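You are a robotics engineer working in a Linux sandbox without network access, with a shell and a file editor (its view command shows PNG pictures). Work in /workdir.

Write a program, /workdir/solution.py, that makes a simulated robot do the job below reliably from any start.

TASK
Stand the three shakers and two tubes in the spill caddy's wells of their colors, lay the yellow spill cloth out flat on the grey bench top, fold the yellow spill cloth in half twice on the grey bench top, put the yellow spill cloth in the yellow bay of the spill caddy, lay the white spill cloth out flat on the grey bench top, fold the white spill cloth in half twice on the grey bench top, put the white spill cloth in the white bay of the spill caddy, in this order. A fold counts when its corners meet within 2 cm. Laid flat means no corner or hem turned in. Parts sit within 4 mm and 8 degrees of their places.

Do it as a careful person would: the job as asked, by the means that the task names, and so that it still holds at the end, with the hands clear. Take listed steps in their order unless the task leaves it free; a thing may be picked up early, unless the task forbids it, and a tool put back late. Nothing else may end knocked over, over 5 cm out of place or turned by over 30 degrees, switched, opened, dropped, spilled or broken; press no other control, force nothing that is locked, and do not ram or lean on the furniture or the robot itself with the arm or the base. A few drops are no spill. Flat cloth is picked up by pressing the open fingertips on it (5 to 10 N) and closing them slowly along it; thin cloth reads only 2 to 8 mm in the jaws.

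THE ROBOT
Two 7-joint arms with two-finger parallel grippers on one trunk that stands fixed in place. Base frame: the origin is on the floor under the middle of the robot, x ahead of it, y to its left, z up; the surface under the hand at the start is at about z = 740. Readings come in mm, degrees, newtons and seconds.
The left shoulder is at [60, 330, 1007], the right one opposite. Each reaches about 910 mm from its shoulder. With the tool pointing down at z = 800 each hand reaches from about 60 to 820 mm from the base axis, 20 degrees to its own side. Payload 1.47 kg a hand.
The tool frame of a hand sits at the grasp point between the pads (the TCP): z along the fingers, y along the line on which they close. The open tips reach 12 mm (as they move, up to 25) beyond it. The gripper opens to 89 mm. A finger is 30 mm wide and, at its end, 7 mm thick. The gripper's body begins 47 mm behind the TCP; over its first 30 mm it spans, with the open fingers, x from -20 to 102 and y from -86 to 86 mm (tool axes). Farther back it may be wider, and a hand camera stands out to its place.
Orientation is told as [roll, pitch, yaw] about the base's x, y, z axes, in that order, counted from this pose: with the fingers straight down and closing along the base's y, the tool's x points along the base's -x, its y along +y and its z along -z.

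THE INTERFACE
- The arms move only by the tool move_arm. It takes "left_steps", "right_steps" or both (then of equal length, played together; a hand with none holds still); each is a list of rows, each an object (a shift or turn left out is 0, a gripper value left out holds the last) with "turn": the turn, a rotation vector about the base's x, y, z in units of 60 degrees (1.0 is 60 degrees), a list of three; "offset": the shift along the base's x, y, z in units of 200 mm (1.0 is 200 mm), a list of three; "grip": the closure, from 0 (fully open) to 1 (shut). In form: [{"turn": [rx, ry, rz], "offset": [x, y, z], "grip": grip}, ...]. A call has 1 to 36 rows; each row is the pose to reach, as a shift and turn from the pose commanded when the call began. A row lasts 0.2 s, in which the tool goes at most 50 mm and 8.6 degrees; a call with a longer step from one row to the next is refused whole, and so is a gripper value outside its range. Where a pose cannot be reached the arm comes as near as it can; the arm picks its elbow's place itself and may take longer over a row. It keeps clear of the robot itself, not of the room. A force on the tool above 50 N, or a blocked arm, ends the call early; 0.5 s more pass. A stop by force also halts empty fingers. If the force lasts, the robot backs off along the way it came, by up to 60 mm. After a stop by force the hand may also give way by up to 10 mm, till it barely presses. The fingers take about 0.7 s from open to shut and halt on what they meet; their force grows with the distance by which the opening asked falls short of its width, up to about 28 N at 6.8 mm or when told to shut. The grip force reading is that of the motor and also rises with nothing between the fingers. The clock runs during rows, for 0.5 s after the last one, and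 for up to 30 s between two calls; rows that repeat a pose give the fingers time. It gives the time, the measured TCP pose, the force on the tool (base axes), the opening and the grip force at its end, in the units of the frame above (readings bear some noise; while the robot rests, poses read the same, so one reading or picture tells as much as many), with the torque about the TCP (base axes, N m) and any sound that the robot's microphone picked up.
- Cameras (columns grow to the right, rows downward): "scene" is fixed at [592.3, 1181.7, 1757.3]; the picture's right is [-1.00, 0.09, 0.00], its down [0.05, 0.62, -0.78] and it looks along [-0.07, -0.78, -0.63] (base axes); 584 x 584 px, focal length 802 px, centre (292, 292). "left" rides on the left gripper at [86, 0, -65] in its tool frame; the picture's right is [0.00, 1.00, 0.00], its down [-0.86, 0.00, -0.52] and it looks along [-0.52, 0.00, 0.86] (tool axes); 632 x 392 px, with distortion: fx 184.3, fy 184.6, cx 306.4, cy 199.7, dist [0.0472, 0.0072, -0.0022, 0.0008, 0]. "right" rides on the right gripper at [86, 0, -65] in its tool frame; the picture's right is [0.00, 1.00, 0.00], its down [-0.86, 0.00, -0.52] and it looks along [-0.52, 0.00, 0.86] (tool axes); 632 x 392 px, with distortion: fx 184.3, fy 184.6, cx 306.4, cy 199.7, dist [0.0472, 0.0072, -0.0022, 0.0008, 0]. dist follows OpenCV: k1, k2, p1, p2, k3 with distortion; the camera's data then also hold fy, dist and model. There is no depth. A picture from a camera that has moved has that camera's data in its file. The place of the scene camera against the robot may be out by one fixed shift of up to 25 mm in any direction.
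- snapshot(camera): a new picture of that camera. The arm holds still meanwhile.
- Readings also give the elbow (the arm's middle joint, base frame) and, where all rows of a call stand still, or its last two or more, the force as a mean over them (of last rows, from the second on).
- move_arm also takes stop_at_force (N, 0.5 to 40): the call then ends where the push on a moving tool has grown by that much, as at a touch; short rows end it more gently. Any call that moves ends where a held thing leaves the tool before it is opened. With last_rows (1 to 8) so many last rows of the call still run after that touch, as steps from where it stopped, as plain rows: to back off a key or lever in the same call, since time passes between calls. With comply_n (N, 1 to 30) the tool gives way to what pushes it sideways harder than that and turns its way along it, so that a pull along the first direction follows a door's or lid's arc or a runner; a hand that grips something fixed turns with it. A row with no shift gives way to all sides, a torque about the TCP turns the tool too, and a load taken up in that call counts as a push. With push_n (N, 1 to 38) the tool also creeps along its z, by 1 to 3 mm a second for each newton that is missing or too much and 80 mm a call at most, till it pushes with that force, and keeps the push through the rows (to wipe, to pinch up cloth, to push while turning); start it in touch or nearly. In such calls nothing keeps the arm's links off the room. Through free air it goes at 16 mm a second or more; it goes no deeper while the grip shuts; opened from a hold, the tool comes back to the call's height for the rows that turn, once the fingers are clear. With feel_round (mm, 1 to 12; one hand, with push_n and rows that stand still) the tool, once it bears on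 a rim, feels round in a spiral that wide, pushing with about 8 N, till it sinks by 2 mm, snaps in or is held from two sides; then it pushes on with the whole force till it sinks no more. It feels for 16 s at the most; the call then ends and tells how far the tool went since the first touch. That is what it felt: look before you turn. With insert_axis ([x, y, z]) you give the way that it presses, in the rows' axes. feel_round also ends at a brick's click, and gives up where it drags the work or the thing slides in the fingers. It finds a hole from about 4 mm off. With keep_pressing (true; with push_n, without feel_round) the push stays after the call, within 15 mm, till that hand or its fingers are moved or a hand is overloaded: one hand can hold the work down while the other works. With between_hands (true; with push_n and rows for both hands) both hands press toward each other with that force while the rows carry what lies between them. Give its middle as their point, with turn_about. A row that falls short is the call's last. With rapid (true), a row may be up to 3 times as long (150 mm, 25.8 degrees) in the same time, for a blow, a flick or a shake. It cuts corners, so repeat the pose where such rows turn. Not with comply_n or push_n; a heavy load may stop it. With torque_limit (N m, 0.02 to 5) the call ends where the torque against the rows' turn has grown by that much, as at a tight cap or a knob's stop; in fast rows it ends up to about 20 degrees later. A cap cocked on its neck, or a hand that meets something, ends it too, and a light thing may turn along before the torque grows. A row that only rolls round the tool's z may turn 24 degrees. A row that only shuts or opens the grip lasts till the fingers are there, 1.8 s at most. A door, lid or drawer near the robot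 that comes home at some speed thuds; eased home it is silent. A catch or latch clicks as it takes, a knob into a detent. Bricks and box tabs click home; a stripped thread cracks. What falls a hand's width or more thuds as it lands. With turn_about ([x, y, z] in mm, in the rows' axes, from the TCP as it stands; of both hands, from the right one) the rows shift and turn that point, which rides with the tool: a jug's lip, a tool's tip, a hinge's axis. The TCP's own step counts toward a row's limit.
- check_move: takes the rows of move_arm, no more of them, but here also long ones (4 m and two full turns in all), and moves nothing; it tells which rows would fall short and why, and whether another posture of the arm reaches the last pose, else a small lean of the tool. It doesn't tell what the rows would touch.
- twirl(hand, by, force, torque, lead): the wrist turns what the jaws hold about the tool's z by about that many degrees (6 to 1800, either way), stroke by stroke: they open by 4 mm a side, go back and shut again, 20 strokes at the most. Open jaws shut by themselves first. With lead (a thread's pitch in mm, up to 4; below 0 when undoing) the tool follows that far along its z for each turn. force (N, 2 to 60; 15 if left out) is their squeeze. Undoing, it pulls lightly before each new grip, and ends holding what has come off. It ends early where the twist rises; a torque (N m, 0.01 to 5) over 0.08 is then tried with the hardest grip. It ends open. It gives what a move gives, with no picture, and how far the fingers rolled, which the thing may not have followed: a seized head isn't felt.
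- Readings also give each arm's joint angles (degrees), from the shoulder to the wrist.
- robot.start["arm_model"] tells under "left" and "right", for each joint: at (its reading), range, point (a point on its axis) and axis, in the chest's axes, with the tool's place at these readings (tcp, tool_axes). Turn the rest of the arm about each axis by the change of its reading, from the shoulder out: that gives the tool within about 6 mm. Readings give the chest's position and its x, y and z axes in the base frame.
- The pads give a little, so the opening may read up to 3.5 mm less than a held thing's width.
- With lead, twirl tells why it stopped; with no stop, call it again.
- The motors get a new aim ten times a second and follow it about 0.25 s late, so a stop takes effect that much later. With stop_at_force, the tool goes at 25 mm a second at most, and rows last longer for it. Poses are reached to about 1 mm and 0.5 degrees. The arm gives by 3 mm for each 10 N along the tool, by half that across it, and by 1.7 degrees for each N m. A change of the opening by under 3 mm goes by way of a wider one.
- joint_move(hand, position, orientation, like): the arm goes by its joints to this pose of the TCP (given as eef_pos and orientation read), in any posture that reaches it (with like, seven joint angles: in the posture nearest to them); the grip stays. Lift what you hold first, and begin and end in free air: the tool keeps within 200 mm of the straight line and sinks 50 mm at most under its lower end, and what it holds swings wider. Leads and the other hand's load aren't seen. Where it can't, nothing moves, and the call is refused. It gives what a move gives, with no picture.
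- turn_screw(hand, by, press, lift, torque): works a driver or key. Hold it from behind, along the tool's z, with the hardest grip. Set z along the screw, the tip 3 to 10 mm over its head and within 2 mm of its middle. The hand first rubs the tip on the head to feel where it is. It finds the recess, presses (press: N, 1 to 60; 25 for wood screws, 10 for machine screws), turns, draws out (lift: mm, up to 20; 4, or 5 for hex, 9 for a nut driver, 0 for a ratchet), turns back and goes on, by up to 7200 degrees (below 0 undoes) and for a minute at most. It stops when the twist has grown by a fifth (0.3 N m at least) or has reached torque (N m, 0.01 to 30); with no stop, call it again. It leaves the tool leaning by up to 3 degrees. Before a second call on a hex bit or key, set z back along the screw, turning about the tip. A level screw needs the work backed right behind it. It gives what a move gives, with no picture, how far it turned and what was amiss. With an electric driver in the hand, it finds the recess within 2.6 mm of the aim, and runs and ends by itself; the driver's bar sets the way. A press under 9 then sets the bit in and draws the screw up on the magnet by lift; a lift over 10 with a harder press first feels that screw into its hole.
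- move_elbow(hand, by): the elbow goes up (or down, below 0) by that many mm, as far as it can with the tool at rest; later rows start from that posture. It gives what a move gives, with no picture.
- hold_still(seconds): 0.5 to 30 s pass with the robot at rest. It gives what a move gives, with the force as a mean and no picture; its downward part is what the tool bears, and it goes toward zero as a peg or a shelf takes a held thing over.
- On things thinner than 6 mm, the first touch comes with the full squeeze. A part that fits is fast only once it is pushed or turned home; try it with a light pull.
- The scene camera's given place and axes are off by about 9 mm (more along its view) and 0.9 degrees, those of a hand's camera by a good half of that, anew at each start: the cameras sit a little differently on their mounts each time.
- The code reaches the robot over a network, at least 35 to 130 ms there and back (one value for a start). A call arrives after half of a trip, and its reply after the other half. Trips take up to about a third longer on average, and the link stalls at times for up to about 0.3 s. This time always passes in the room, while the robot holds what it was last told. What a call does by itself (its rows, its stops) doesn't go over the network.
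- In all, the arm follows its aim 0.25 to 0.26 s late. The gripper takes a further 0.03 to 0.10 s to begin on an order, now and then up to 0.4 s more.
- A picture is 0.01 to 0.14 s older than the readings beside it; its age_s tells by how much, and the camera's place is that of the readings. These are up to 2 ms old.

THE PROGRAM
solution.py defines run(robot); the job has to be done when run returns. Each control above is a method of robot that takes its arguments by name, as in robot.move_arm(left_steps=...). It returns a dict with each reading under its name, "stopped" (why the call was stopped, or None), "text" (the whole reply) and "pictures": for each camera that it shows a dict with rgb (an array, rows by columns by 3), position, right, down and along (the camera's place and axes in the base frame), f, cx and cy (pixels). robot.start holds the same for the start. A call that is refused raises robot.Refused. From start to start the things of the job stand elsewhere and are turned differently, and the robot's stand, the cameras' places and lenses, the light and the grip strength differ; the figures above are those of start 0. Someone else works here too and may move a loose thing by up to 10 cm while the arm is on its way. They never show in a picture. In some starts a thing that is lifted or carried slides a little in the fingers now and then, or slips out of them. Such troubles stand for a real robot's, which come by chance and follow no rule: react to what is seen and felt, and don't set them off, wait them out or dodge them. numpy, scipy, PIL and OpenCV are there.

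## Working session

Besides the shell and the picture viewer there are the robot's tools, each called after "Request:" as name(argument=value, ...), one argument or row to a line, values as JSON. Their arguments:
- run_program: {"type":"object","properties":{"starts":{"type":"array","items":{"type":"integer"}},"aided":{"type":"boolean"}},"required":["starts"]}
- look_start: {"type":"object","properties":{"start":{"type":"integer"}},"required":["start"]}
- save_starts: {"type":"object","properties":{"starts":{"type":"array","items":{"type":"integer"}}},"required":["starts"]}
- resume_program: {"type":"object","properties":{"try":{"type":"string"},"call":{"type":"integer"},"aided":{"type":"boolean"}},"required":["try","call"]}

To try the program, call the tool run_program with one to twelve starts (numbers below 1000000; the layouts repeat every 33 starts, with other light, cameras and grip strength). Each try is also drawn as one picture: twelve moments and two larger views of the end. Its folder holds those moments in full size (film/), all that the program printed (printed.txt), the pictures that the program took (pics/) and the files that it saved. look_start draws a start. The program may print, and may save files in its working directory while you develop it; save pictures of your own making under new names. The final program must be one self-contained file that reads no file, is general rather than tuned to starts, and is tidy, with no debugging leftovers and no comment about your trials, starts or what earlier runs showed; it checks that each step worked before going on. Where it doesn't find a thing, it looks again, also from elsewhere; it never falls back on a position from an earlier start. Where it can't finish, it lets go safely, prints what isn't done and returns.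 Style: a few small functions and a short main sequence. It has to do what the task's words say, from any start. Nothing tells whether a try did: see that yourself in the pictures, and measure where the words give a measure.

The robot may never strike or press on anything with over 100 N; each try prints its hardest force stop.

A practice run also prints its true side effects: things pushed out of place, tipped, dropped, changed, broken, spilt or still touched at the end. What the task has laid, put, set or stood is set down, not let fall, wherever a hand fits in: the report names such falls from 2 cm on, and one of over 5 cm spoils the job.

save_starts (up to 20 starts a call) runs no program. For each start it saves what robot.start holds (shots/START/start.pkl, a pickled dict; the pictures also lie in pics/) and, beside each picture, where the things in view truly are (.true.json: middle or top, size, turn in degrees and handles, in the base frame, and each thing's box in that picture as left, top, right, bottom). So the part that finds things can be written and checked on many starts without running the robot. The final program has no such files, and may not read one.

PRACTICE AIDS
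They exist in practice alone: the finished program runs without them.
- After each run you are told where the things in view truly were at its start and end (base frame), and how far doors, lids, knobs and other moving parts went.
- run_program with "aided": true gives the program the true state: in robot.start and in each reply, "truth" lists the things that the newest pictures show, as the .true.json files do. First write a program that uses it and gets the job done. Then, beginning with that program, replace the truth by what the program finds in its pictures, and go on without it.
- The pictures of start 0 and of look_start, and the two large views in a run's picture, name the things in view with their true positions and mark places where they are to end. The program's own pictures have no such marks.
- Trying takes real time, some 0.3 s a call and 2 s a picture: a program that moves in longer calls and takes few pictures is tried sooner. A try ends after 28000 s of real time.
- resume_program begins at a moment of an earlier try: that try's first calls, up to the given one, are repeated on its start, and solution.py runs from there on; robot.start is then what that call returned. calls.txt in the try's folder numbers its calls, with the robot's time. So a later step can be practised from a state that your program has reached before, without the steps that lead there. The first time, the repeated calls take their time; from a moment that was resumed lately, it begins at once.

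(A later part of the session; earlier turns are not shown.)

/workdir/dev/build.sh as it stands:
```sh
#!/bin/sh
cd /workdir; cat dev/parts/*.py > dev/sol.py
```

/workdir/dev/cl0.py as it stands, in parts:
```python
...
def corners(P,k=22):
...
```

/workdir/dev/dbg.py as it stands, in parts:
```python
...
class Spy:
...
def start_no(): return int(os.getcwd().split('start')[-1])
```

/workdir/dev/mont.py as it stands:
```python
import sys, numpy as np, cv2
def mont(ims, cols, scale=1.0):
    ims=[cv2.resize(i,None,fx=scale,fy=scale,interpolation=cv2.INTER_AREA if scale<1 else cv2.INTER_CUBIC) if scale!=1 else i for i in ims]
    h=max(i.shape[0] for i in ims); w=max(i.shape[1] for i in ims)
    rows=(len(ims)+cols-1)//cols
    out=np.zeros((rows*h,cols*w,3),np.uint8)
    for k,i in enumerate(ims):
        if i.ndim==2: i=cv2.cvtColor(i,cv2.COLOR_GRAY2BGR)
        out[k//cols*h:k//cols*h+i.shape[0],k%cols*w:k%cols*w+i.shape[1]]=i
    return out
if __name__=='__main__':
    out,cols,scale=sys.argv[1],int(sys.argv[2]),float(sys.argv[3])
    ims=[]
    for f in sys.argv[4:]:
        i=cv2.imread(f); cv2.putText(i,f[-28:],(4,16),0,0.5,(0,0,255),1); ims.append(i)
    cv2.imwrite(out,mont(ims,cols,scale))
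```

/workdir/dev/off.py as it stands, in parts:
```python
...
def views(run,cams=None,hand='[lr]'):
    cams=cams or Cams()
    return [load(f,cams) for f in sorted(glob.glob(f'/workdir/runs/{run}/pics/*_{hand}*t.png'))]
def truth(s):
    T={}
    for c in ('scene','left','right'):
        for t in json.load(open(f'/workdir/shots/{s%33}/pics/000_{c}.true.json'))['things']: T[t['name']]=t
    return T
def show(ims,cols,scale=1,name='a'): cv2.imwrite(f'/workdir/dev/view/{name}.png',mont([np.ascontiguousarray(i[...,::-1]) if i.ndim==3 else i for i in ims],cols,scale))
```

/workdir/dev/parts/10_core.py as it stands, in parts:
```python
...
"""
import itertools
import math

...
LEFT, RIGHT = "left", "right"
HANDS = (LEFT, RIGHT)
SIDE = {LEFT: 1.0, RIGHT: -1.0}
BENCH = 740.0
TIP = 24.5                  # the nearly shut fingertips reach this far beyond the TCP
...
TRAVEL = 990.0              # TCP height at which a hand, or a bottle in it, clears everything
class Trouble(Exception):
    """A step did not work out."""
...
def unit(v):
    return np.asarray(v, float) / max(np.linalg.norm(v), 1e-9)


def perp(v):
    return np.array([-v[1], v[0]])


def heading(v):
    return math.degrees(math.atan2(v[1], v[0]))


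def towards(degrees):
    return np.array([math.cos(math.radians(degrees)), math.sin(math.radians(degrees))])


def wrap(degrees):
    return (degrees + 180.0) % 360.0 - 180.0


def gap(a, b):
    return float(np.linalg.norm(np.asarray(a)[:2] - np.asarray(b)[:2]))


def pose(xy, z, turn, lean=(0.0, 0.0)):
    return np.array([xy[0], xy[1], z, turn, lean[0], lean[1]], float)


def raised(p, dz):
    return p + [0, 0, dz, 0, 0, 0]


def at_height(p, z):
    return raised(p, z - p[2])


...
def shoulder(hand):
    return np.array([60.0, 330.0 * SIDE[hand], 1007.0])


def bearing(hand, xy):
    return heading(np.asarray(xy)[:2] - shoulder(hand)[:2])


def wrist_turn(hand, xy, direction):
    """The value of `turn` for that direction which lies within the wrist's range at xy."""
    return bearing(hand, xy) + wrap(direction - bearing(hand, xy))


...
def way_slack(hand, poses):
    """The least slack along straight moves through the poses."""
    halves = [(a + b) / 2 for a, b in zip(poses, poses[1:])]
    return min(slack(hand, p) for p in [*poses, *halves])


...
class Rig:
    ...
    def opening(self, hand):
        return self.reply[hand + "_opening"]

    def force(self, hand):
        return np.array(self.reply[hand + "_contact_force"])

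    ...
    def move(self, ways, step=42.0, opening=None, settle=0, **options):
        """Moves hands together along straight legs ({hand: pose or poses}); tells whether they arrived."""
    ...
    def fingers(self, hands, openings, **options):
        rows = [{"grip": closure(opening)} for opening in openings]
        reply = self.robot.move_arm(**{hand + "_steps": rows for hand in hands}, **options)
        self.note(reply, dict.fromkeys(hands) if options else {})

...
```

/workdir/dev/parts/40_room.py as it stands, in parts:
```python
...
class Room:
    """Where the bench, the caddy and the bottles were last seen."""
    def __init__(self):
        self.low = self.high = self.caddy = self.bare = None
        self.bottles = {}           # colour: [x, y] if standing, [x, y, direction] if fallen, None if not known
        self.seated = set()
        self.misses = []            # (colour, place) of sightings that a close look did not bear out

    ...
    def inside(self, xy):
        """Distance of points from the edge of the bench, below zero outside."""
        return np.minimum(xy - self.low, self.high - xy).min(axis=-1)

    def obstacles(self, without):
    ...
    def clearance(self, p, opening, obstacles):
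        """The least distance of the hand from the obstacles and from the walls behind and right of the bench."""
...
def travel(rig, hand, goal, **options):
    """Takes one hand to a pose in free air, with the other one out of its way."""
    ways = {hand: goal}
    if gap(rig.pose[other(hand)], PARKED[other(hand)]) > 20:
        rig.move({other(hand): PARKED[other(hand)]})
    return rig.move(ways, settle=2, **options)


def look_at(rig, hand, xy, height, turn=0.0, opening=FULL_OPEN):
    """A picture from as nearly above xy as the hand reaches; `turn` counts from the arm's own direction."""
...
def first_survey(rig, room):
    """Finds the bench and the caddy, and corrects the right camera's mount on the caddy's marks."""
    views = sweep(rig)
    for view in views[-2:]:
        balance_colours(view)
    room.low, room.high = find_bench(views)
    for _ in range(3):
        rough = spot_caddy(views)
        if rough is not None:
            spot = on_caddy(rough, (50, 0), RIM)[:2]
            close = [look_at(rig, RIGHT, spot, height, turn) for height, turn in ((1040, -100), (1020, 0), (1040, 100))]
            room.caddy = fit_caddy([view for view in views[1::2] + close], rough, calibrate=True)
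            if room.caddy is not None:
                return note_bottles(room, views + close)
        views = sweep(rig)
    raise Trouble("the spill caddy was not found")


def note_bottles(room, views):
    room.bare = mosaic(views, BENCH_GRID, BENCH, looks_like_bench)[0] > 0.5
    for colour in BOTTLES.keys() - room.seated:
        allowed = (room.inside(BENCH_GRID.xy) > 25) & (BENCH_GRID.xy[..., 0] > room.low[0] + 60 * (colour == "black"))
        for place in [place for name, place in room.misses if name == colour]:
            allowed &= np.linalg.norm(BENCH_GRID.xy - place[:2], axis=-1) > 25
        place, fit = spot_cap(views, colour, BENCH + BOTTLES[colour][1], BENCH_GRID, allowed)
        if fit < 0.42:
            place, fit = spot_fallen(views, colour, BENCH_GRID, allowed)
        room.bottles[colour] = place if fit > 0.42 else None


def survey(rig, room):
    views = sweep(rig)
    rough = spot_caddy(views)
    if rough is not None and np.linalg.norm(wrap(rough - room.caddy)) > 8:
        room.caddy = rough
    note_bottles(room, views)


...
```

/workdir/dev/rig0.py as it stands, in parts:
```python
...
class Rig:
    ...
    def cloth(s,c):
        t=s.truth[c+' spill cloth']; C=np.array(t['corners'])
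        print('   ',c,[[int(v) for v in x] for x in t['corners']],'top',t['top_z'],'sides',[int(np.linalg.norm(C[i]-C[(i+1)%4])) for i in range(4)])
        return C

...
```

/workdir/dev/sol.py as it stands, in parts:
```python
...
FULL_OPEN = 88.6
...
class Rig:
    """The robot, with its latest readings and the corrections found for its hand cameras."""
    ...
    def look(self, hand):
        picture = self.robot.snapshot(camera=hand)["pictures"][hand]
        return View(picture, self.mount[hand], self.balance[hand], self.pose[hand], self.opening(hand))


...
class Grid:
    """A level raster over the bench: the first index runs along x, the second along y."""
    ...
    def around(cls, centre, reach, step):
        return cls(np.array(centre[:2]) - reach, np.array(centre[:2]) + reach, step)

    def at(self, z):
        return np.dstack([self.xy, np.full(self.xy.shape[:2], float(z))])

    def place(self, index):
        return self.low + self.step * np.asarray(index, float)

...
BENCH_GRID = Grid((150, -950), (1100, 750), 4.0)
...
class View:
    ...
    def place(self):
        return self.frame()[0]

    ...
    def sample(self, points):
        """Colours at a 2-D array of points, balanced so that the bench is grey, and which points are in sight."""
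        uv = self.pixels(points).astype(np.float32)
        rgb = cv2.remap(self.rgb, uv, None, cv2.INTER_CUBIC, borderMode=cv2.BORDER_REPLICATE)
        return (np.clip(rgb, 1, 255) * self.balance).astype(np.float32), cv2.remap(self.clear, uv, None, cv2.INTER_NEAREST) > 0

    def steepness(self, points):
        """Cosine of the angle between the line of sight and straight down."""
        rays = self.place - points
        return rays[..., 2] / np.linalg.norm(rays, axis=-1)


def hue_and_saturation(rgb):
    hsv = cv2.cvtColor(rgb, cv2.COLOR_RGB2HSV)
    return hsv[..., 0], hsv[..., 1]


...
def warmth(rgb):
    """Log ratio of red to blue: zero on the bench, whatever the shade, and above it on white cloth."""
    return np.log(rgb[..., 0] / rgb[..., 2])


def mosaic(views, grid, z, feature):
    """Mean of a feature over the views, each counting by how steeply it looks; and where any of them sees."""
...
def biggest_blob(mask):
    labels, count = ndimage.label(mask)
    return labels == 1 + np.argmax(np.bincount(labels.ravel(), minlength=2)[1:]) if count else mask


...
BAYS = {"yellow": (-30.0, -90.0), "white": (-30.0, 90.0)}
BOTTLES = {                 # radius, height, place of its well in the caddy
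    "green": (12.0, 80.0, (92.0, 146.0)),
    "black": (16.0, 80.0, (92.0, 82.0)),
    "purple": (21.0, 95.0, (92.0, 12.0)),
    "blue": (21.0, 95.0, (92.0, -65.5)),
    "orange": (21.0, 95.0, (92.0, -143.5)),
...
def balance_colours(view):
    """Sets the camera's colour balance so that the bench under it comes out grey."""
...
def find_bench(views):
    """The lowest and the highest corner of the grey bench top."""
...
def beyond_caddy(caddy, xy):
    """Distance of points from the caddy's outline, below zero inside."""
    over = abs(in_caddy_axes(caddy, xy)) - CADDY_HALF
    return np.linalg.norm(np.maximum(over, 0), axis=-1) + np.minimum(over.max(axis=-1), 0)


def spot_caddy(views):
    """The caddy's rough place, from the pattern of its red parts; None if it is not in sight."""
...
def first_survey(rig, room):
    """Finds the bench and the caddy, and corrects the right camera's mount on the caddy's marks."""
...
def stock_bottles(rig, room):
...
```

View /workdir/dev/view/a.png

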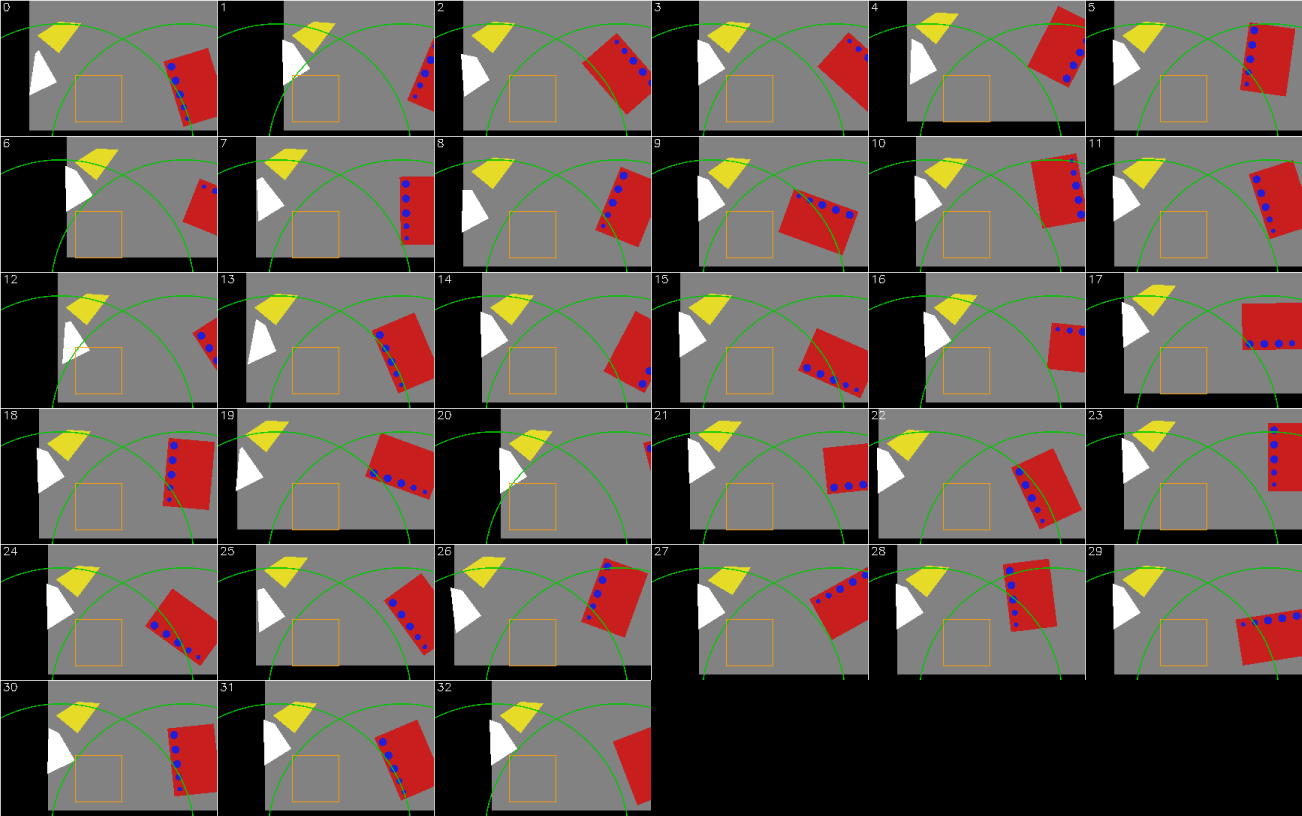

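```bash
cd /workdir/dev; cat > t8.py <<'E'
from off import *
ims=[]
for s in (0,4,9,27,22,29):
    V=views(f'011_start{s}'); balance_colours(V[6]); balance_colours(V[7]); v=V[2]; T=truth(s); c=np.array(T['white spill cloth']['centre'][:2])
    v=max([V[2],V[6]],key=lambda v:v.steepness(np.r_[c,740]))
    g=Grid.around(c-[20,60],200,2.); rgb,seen=v.sample(g.at(743))
    ref=np.median(rgb[seen&(g.xy[...,1]<c[1]-110)&(hue_and_saturation(rgb)[1]<.1)],axis=0)
    sm=cv2.GaussianBlur(rgb,(0,0),1)
    ims+=[np.clip(rgb,0,255).astype('u1')[::-1,::-1],np.clip(64+400*np.log(rgb[...,1]/ref[1]),0,255).astype('u1')[::-1,::-1].copy(),np.clip(64+1500*warmth(sm),0,255).astype('u1')[::-1,::-1].copy()]
    print(s,ref,v.balance)
show(ims,6,1)
E
python3 t8.py
```

```text
0 [178.05275 178.10039 178.16873] [1.04059243 0.99572974 0.96509004]
4 [133.03375 133.07    132.80656] [0.99508119 0.98736209 1.01775205]
9 [156.57509 156.70134 156.67044] [1.00995111 0.97950292 1.01078856]
27 [143.80408 143.72589 143.8592 ] [0.97492069 0.98980176 1.03638577]
22 [176.2592  176.30539 176.36725] [1.04552388 0.98677003 0.96936846]
29 [176.90878 176.91788 176.68384] [1.03239763 0.98875582 0.97947013]
```

View /workdir/dev/view/a.png

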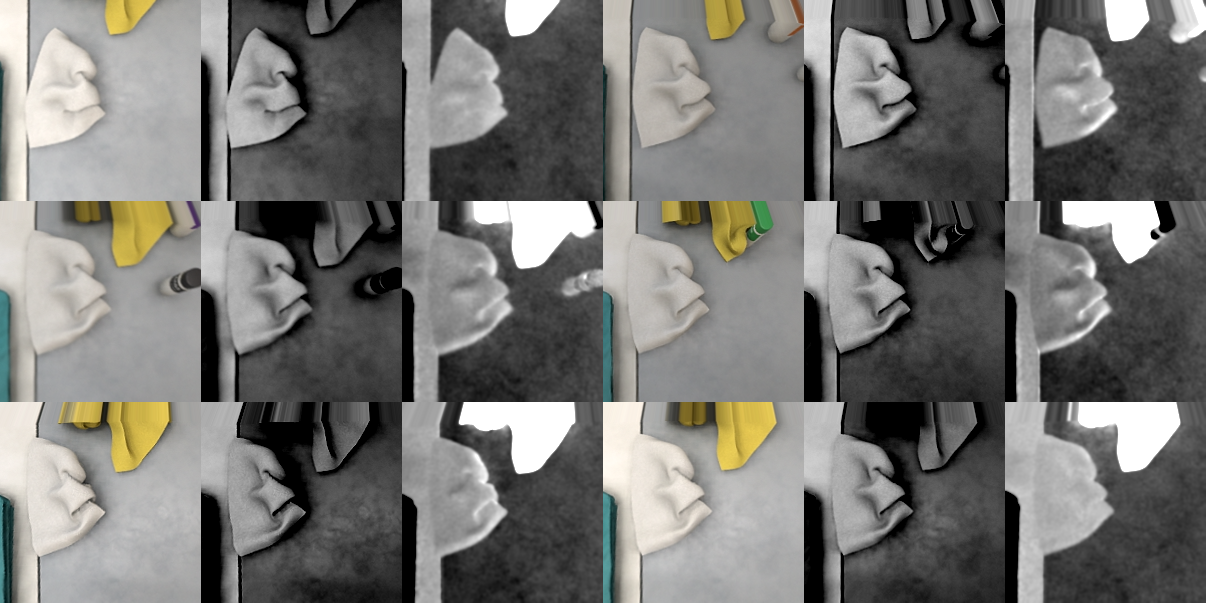

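```bash
cd /workdir/dev; cat > parts/60_outline.py <<'E'
# ---------------------------------------------------------------- seeing a cloth

SHEET = 250.0               # side of a spill cloth
CLOTH = BENCH + 3.0


def yellowness(rgb):
    hue = hue_and_saturation(rgb)[0]
    return (1 - rgb[..., 2] / rgb[..., 1]) * (abs(hue - 52) < 20) / 0.7


def whiteness(rgb):
    smooth = cv2.GaussianBlur(rgb, (0, 0), 1.0)
    vivid = ndimage.binary_dilation(hue_and_saturation(smooth)[1] > 0.24, iterations=2)
    level = 3 * warmth(smooth) + np.log(rgb[..., 1])
    dull = ~vivid & (rgb[..., 1] > 0.5 * np.median(rgb[..., 1]))
    return (level - np.percentile(level[dull], 42)) * ~vivid / 0.45 if dull.any() else 0 * level


CLOTH_FEATURES = {"yellow": yellowness, "white": whiteness}
Corner = collections.namedtuple("Corner", "place back ahead angle flaw index")


class Outline:
    """The rim of a cloth as seen from above: points 1 mm apart, anticlockwise, and its corners."""

    def __init__(self, mask, grid):
        contour = max(cv2.findContours(mask.astype(np.uint8), cv2.RETR_EXTERNAL, cv2.CHAIN_APPROX_NONE)[0], key=len)
        loop = ndimage.gaussian_filter1d(grid.place(contour[:, 0, ::-1]), 1.2, axis=0, mode="wrap")
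        loop = np.vstack([loop, loop[:1]])
        run = np.r_[0, np.cumsum(np.linalg.norm(np.diff(loop, axis=0), axis=1))]
        self.points = np.stack([np.interp(np.arange(run[-1]), run, loop[:, k]) for k in (0, 1)], 1)
        self.area, self.centre = mask.sum() * grid.step ** 2, grid.xy[mask].mean(axis=0)
        self.corners = [self.corner(index) for index in self.bends()]

    def bends(self, reach=22):
        back, ahead = (np.roll(self.points, k, 0) - self.points for k in (reach, -reach))
        angles = np.degrees(np.arctan2(ahead[:, 0] * back[:, 1] - ahead[:, 1] * back[:, 0], (back * ahead).sum(1))) % 360
        return np.flatnonzero((angles < 140) & (angles == ndimage.minimum_filter1d(angles, 2 * reach + 1, mode="wrap")))

    def corner(self, index):
        """The bend at that point; its flaw is near zero if it is sharp and square, like a corner of the cloth."""
        lines = []
        for sign in (-1, 1):
            side = self.points.take(index + sign * np.arange(8, 42), axis=0, mode="wrap")
            direction = np.linalg.svd(side - side.mean(0))[2][0]
            lines += [side.mean(0), direction * np.sign(direction @ (side[-1] - side[0]))]
        start, back, end, ahead = lines
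        tip = start + back * np.linalg.lstsq(np.c_[back, -ahead], end - start, rcond=None)[0][0]
        blunt = np.linalg.norm(self.points - tip, axis=1).min()
        angle = math.degrees(math.acos(np.clip(back @ ahead, -1, 1)))
        flaw = abs(angle - 88) / 16 + max(blunt - 2, 0) / 4
        return Corner(tip if blunt < 6 else self.points[index], back, ahead, angle, flaw, index)

    def box(self):
        """The smallest rectangle round the cloth: its middle, the direction of its long side, and both sides."""
        middle, sides, turn = cv2.minAreaRect(self.points.astype(np.float32))
        return np.array(middle), towards(turn + 90 * (sides[1] > sides[0])), max(sides), min(sides)


def cloth_mask(views, room, colour, grid):
    """The cells covered by that cloth, and the cells that are in sight."""
    feature, seen = mosaic(views, grid, CLOTH, CLOTH_FEATURES[colour])
    valid = seen & (beyond_caddy(room.caddy, grid.xy) > 2) & (room.inside(grid.xy) > (14 if colour == "white" else -80))
    bare = (valid & ~ndimage.binary_dilation(feature > 0.45, iterations=int(12 / grid.step))).astype(np.float32)
    blur = lambda image: cv2.GaussianBlur(image, (0, 0), 45 / grid.step)
    mask = valid & (feature - blur(feature * bare) / (blur(bare) + 0.02) > 0.45)
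    mask = ndimage.binary_fill_holes(ndimage.binary_closing(mask, iterations=2))
    return biggest_blob(ndimage.binary_opening(mask)), seen


def see_cloth(rig, room, colour):
    """The cloth's outline, from as many pictures as it takes to see all round it."""
    views, spot = [], room.cloths[colour]
    for attempt in range(6):
        hand = RIGHT if gap(room.cloths[colour], shoulder(RIGHT)) < 760 and room.cloths[colour][1] < room.zone[1] + 170 else LEFT
        views.append(look_at(rig, hand, spot, 1120))
        grid = Grid.around(room.cloths[colour], 330, 1.5)
        mask, seen = cloth_mask(views, room, colour, grid)
        if mask.sum() * grid.step ** 2 < 3000:
            survey(rig, room)
            views, spot = [], room.cloths[colour]
            continue
        room.cloths[colour] = grid.xy[mask].mean(axis=0)
        unseen = ndimage.binary_dilation(mask, iterations=4) & ~seen
        if not unseen.any() or len(views) == 3:
            return report(Outline(mask, grid), views, colour)  #DEV
        spot = (grid.xy[biggest_blob(unseen)].mean(axis=0) * 2 + room.cloths[colour]) / 3
    raise Trouble(f"the {colour} cloth was not found")


def report(o, views, colour):  #DEV
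    import glob  #DEV
    g = Grid.around(o.centre, 210, 1.25); im = np.dstack([mosaic(views, g, CLOTH, lambda r: r[..., k])[0] for k in (2, 1, 0)])  #DEV
    im = np.clip(im, 0, 255).astype("u1")[::-1, ::-1].copy(); px = lambda p: tuple(int(v) for v in ((g.xy[-1, -1] - p) / 1.25)[::-1])  #DEV
    for p in o.points[::12]: cv2.circle(im, px(p), 0, (0, 0, 255), 1)  #DEV
    for c in o.corners: cv2.putText(im, f"{c.angle:.0f}/{c.flaw:.1f}", px(c.place), 0, .4, (255, 0, 0), 1)  #DEV
    n = len(glob.glob("o_*.png")); b = o.box()  #DEV
    cv2.putText(im, f"{P.get('tag', '')} {o.area ** .5:.0f} {b[2]:.0f}x{b[3]:.0f}", (3, 330), 0, .5, (0, 0, 255), 1); cv2.imwrite(f"o_{n:02d}_{colour}.png", im)  #DEV
    print("SEE", n, colour, P.get("tag"), len(views), o.centre, f"side {o.area ** .5:.1f} box {b[2]:.1f} {b[3]:.1f}", [(round(c.angle), round(float(c.flaw), 1)) for c in o.corners])  #DEV
    return o  #DEV
P = {}  #DEV


E
cat > parts/70_cloth.py <<'E'
# ---------------------------------------------------------------- handling a cloth

TOUCH = CLOTH + TIP + 0.5   # TCP height with the fingertips on flat cloth
PINCH = 50.0                # opening from which a pleat is pinched up
ABOVE = 880.0


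def choose_zone(room, colour):
    """The middle of the free lane on the bench in which that cloth is laid out and folded."""
    xy = BENCH_GRID.xy[BENCH_GRID.xy[..., 0] < 680]
    right = max([room.low[1], *xy[beyond_caddy(room.caddy, xy) < 8][:, 1]])
    left = room.high[1] - (160 if colour == "yellow" else 20)
    y = (left + right) / 2 if left - right < 440 else np.clip(20, right + 220, left - 220)
    room.zone = np.array([room.low[0] + 200, y])


def holding(rig, hands):
    return all(rig.opening(hand) > 1.2 for hand in hands)


def release(rig, hands):
    rig.fingers(hands, [PINCH])
    rig.move({hand: [raised(rig.aim[hand], 40), at_height(rig.aim[hand], max(ABOVE + 40, rig.aim[hand][2] + 40))] for hand in hands}, step=25)


def pinch(rig, grips, width=PINCH, force=7):
    """Pinches up a pleat under each hand; tells whether all of them hold cloth."""
    hands = list(grips)
    if len(hands) == 1:
        travel(rig, hands[0], [at_height(grips[hands[0]], TRAVEL - 30), at_height(grips[hands[0]], ABOVE)], opening=width)
    else:
        rig.move({hand: [at_height(p, TRAVEL - 30), at_height(p, ABOVE)] for hand, p in grips.items()}, opening=width, settle=1)
    rig.move({hand: raised(p, 22) for hand, p in grips.items()}, step=25, settle=1)
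    rig.move(grips, step=6)
    rig.fingers(hands, [width, width, width / 2, 0], push_n=force)
    if not holding(rig, hands):
        release(rig, hands)
    return rig.opening(hands[0]) < 20


def drag_out(rig, room, outline):
    """Lifts the cloth by its best corner till it hangs free, and draws it out along the lane."""
    options = []
    for corner in outline.corners:
        inward = unit(corner.back + corner.ahead)
        spot = corner.place + inward * 36
        for hand, flip, lean in itertools.product(HANDS, (0, 180), (0, 15, 30)):
            p = pose(spot, TOUCH + 3 * lean / 15, wrist_turn(hand, spot, heading(inward) + P.get("across", 90) + flip), lean * towards(bearing(hand, spot)))
            reach = way_slack(hand, [p, at_height(p, TRAVEL - 30)])
            if reach > 3 and room.inside(spot) > 35 and room.clearance(p, PINCH, room.obstacles(None)) > 5:
                options.append((corner.flaw + lean / 20 - min(reach, 60) / 200, hand, p, inward))
    if not options:
        raise Trouble("no corner of the cloth is within reach")
    _, hand, p, inward = min(options, key=lambda option: option[0])
    if not pinch(rig, {hand: p}):
        return
    x, y = room.low[0] + 85, room.zone[1]
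    facing = P.get("facing", 0)
    turn = p[3] + wrap(facing - heading(inward))
    turn = min((turn + k * 360 for k in (-1, 0, 1)), key=lambda t: abs(t - bearing(hand, room.zone)))
    if abs(turn - bearing(hand, room.zone)) > 135:
        turn = wrist_turn(hand, room.zone, turn + 180)
    print("drag", hand, p, turn)  #DEV
    lift = [at_height(p, 860), at_height(p, 950), pose((x + 290, y), 1090, turn, (20, 0))]
    if rig.move({hand: lift}, step=35, settle=3):
        side = P.get("side", 0)
        rig.move({hand: [pose((x + 300, y - side), 1070, turn, (20, 0)), pose((x + 40, y - side), 810, turn), pose((x, y + side), TOUCH + 6, turn)]}, step=28)
    release(rig, [hand])


def edge_grips(room, outline, first, second):
    """Poses for both hands at the ends of the hem between two corners, and their turns for laying it; or None."""
    ends = []
    for corner, hem, inward in ((first, first.ahead, perp(first.ahead)), (second, second.back, -perp(second.back))):
        ends.append((corner.place + P.get("along", 20) * hem + P.get("inward", 28) * inward, heading(-hem)))
    ends.sort(key=lambda end: -end[0][1])
    for order in (ends, ends[::-1]):
        swing = wrap(90 - heading(order[0][0] - order[1][0]))
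        for flips in ((0, 0), (180, 0), (0, 180)) if abs(swing) < 105 else ():
            grips, turns = {}, {}
            for hand, (spot, outward), flip in zip(HANDS, order, flips):
                grips[hand] = pose(spot, TOUCH, wrist_turn(hand, spot, outward + flip))
                turns[hand] = grips[hand][3] + swing + wrap(90 * SIDE[hand] + flip - grips[hand][3] - swing)
            ways = hem_way(room, turns, SHEET - 40)
            if all(way_slack(hand, [grips[hand], at_height(grips[hand], TRAVEL - 30), *ways[hand]]) > 0
                   and room.clearance(grips[hand], PINCH, room.obstacles(None)) > 5 for hand in HANDS):
                return grips, turns
    return None


def hem_way(room, turns, width):
    """The way of both hands that lays a hanging sheet down along the lane."""
    x, y = room.low[0] + 95, room.zone[1]
    profile = [(240, 1010), (255, 975), (200, 915), (45, 795), (0, TOUCH + P.get("drop", 5))]
    return {hand: [pose((x + dx, y + SIDE[hand] * width / 2), z, turns[hand]) for dx, z in profile] for hand in HANDS}


def find_hem(room, outline):
    """Grips at the two best corners that lie one side's length apart, or None."""
    pairs = zip(outline.corners, outline.corners[1:] + outline.corners[:1])
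    rated = [(a.flaw + b.flaw + abs(gap(a.place, b.place) - SHEET + 5) / 25, a, b) for a, b in pairs]
    for flaw, a, b in sorted(rated, key=lambda pair: pair[0]):
        plan = edge_grips(room, outline, a, b) if flaw < P.get("hemflaw", 3.5) and gap(a.place, b.place) > 200 else None
        if plan is not None:
            return plan
    return None


def lay_out(rig, room, grips, turns):
    """Lifts the cloth by one hem with both hands, draws the hem taut and lays the sheet down."""
    if not pinch(rig, grips):
        return
    width = gap(*grips.values())
    way = hem_way(room, turns, width)
    if rig.move({hand: [at_height(grips[hand], 900), way[hand][0]] for hand in HANDS}, step=30, settle=3):
        for _ in range(8):
            pull = (rig.force(RIGHT) - rig.force(LEFT))[1] / 2
            if pull > 1.0 or width > SHEET - 30:
                break
            width += 7
            rig.move({hand: way[0] for hand, way in hem_way(room, turns, width).items()}, settle=3)
        print("taut", width, pull)  #DEV
        rig.move({hand: way[1:] for hand, way in hem_way(room, turns, width - P.get("ease", 5)).items()}, step=25)
    release(rig, HANDS)


def is_flat(outline):
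    _, _, length, width = outline.box()
    square = len(outline.corners) == 4 and all(corner.flaw < 0.9 for corner in outline.corners)
    return square and width > SHEET - 14 and outline.area > 0.95 * length * width


def flatten(rig, room, colour):
    for _ in range(P.get("tries", 7)):
        outline = see_cloth(rig, room, colour)
        if is_flat(outline):
            return outline
        plan = find_hem(room, outline)
        P["tag"] = "drag" if plan is None else "lay"  #DEV
        if plan is None:
            drag_out(rig, room, outline)
        else:
            lay_out(rig, room, *plan)
        room.cloths[colour] = room.zone + [30, 0]
    raise Trouble(f"the {colour} cloth does not lie flat")


def fold_over(rig, grips, direction, width=PINCH, force=7):
    """Pinches a ridge along the line of the fold, lifts it till both halves hang, and lays it over that way."""
    if not pinch(rig, grips, width, force):
        return
    half = (SHEET - width) / 2
    profile = [(0, 40), (-25, half + 5), (-45, half + P.get("high", 25)), (-45, half + P.get("high", 25)), (-25, half - 5), (55, 32), (85, P.get("foldz", 8))]
    lean = P.get("lean", 0)
    rig.move({hand: [p + [*(shift * direction), up, 0, *(-lean * direction * (k > 4))] for k, (shift, up) in enumerate(profile)] for hand, p in grips.items()}, step=18)
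    release(rig, list(grips))


def first_fold(rig, room, outline):
    middle, axis, length, _ = outline.box()
    line = max((axis, -axis, perp(axis), -perp(axis)), key=lambda v: v[1])
    spots = {hand: middle + SIDE[hand] * line * (SHEET / 2 - P.get("inset", 30)) for hand in HANDS}
    grips = {hand: pose(spot, TOUCH, wrist_turn(hand, spot, heading(SIDE[hand] * line))) for hand, spot in spots.items()}
    fold_over(rig, grips, perp(line))
    return perp(line)


def second_fold(rig, room, outline, ridge_side):
    middle, axis, _, _ = outline.box()
    axis *= np.sign(axis[1])
    spot = middle + ridge_side * P.get("toridge", 0)
    fold_over(rig, {RIGHT: pose(spot, TOUCH + 4, wrist_turn(RIGHT, spot, heading(-perp(axis))))}, -axis, P.get("w2", PINCH), P.get("f2", 7))
    return -axis


E
python3 - <<'E'
p='parts/10_core.py'; s=open(p).read()
s=s.replace('import itertools\n','import collections\nimport itertools\n'); open(p,'w').write(s)
p='parts/40_room.py'; s=open(p).read()
s=s.replace('''        self.low = self.high = self.caddy = self.bare = None
''','''        self.low = self.high = self.caddy = self.bare = self.zone = None
        self.cloths = {}
''')
s=s.replace('''def note_bottles(room, views):
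    room.bare = mosaic(views, BENCH_GRID, BENCH, looks_like_bench)[0] > 0.5
''','''def note_things(room, views):
    room.bare = mosaic(views, BENCH_GRID, BENCH, looks_like_bench)[0] > 0.5
    for colour in BAYS:
        mask = cloth_mask(views, room, colour, BENCH_GRID)[0]
        if mask.any():
            room.cloths[colour] = BENCH_GRID.xy[mask].mean(axis=0)
''').replace('note_bottles(','note_things(')
open(p,'w').write(s)
E
sh build.sh; cat > t9.py <<'E'
from off import *
np.set_printoptions(precision=0,suppress=True)
os.chdir('/tmp'); os.system('rm -f o_*.png')
for s in (0,4,9,27,22,29):
    V=views(f'011_start{s}'); balance_colours(V[6]); balance_colours(V[7]); V=V[2:8]; T=truth(s); r=Room(); r.low,r.high=find_bench(V); r.caddy=spot_caddy(V); r.seated=set(BOTTLES); note_things(r,V)
    print(s,r.cloths,[T[c+' spill cloth']['centre'] for c in BAYS])
    for c in BAYS:
        g=Grid.around(r.cloths[c],330,1.5); m,seen=cloth_mask(V[::2],r,c,g); o=report(Outline(m,g),V[::2],c)
E
python3 t9.py | cut -c1-200; python3 mont.py view/a.png 4 0.9 /tmp/o_*.png
```

```text
0 {'yellow': array([724., 325.]), 'white': array([509., 438.])} [[726.0, 347.0, 759.0], [512.0, 419.0, 760.0]]
SEE 0 yellow None 3 [724. 325.] side 149.0 box 193.8 191.2 [(94, 0.7), (38, 8.0), (89, 0.7)]
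SEE 1 white None 3 [509. 438.] side 148.8 box 236.6 128.8 [(123, 2.2), (158, 4.4), (75, 2.0), (79, 0.6)]
4 {'yellow': array([780., 271.]), 'white': array([574., 380.])} [[776.0, 297.0, 759.0], [574.0, 363.0, 759.0]]
SEE 2 yellow None 3 [780. 271.] side 150.5 box 194.2 188.0 [(94, 0.7), (48, 6.5), (86, 1.0)]
SEE 3 white None 3 [574. 379.] side 155.2 box 232.4 148.5 [(104, 1.0), (155, 4.3), (77, 2.1), (88, 0.0)]
9 {'yellow': array([721., 227.]), 'white': array([564., 351.])} [[726.0, 248.0, 759.0], [576.0, 338.0, 758.0]]
SEE 4 yellow None 3 [721. 227.] side 148.5 box 191.8 188.9 [(96, 0.8), (42, 7.0), (93, 1.0)]
SEE 5 white None 3 [568. 351.] side 137.4 box 229.7 116.8 [(72, 1.0), (122, 2.1), (111, 1.6), (80, 0.5)]
27 {'yellow': array([733., 234.]), 'white': array([569., 351.])} [[728.0, 248.0, 761.0], [576.0, 338.0, 758.0]]
SEE 6 yellow None 3 [733. 235.] side 137.8 box 192.8 168.5 [(114, 1.9), (93, 0.8), (38, 9.0), (86, 0.8)]
SEE 7 white None 3 [569. 351.] side 136.2 box 229.1 122.7 [(68, 1.4), (100, 0.7), (72, 1.0)]
22 {'yellow': array([721., 428.]), 'white': array([562., 547.])} [[726.0, 447.0, 759.0], [576.0, 538.0, 758.0]]
SEE 8 yellow None 3 [720. 428.] side 150.1 box 196.6 189.4 [(93, 0.7), (44, 5.8), (87, 0.8)]
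SEE 9 white None 3 [562. 547.] side 128.6 box 225.8 114.0 [(73, 1.7), (78, 2.7), (152, 4.0), (69, 1.2), (70, 1.2)]
29 {'yellow': array([722., 323.]), 'white': array([569., 444.])} [[726.0, 347.0, 759.0], [576.0, 438.0, 758.0]]
SEE 10 yellow None 3 [723. 323.] side 147.9 box 192.0 188.3 [(95, 0.8), (45, 4.9), (87, 0.8)]
SEE 11 white None 3 [569. 444.] side 135.1 box 229.9 120.4 [(86, 0.1), (148, 3.8), (129, 2.9), (70, 1.1), (71, 1.1)]
```

View /workdir/dev/view/a.png

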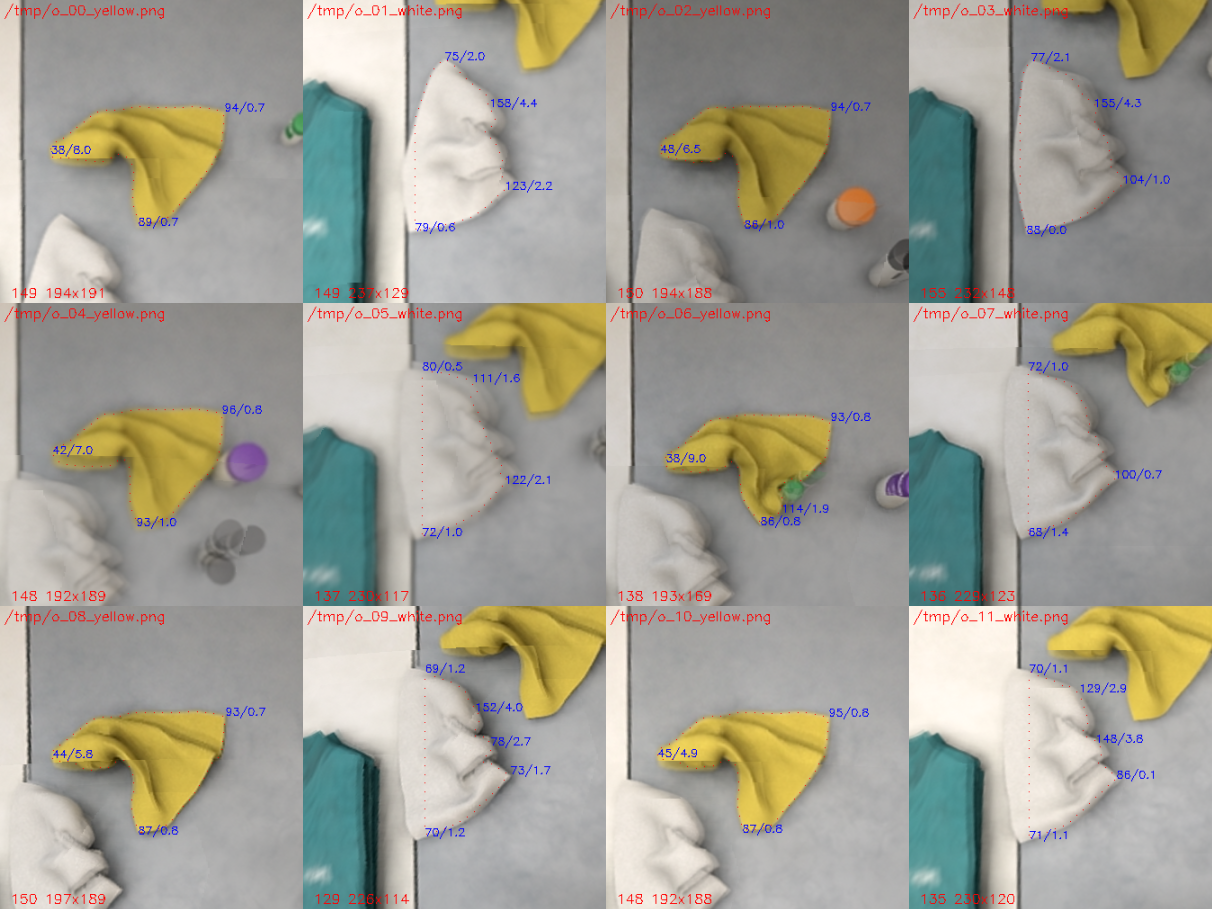

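```bash
cd /workdir; cat > solution.py <<'E'
import sys; sys.path.insert(0,'/workdir/dev')
from sol import *
from dbg import *
VAR={4:dict(),10:dict(facing=180),9:dict(across=0),26:dict(across=0,facing=180),27:dict(side=50),0:dict(lean=25,w2=70),
     2:dict(facing=180,side=50,toridge=25),5:dict(across=0,facing=90,w2=70,f2=10),13:dict(inward=36,lean=25,toridge=25),16:dict(inward=20,w2=85),20:dict(facing=180,high=10,toridge=40),31:dict(across=0,side=50,lean=25,f2=10)}
def close(rig,c):
    for t in (-90,90):
        travel(rig,RIGHT,pose(c-20*towards(t+30),880,t+30),opening=FULL_OPEN); rig.look(RIGHT)
def run(robot):
    np.set_printoptions(precision=1,suppress=True,linewidth=250)
    s=Spy(robot); rig=Rig(s); room=Room(); P.update(VAR[start_no()]); print(P)
    try:
        first_survey(rig,room)
        print('bench',room.low,room.high,'caddy',room.caddy,'mount',rig.mount[RIGHT])
        try: stock_bottles(rig,room); print('BOTTLES DONE')
        except Trouble as e: print('TROUBLE',e)
        choose_zone(room,'yellow'); print('zone',room.zone)
        o=flatten(rig,room,'yellow'); print('FLAT')
        d=first_fold(rig,room,o); P['tag']='fold1'; o=see_cloth(rig,room,'yellow'); close(rig,o.centre)
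        d=second_fold(rig,room,o,d); P['tag']='fold2'; o=see_cloth(rig,room,'yellow'); close(rig,o.centre)
        print('DONE')
    except Exception: print(traceback.format_exc())
E
```

```text
(no output)
```

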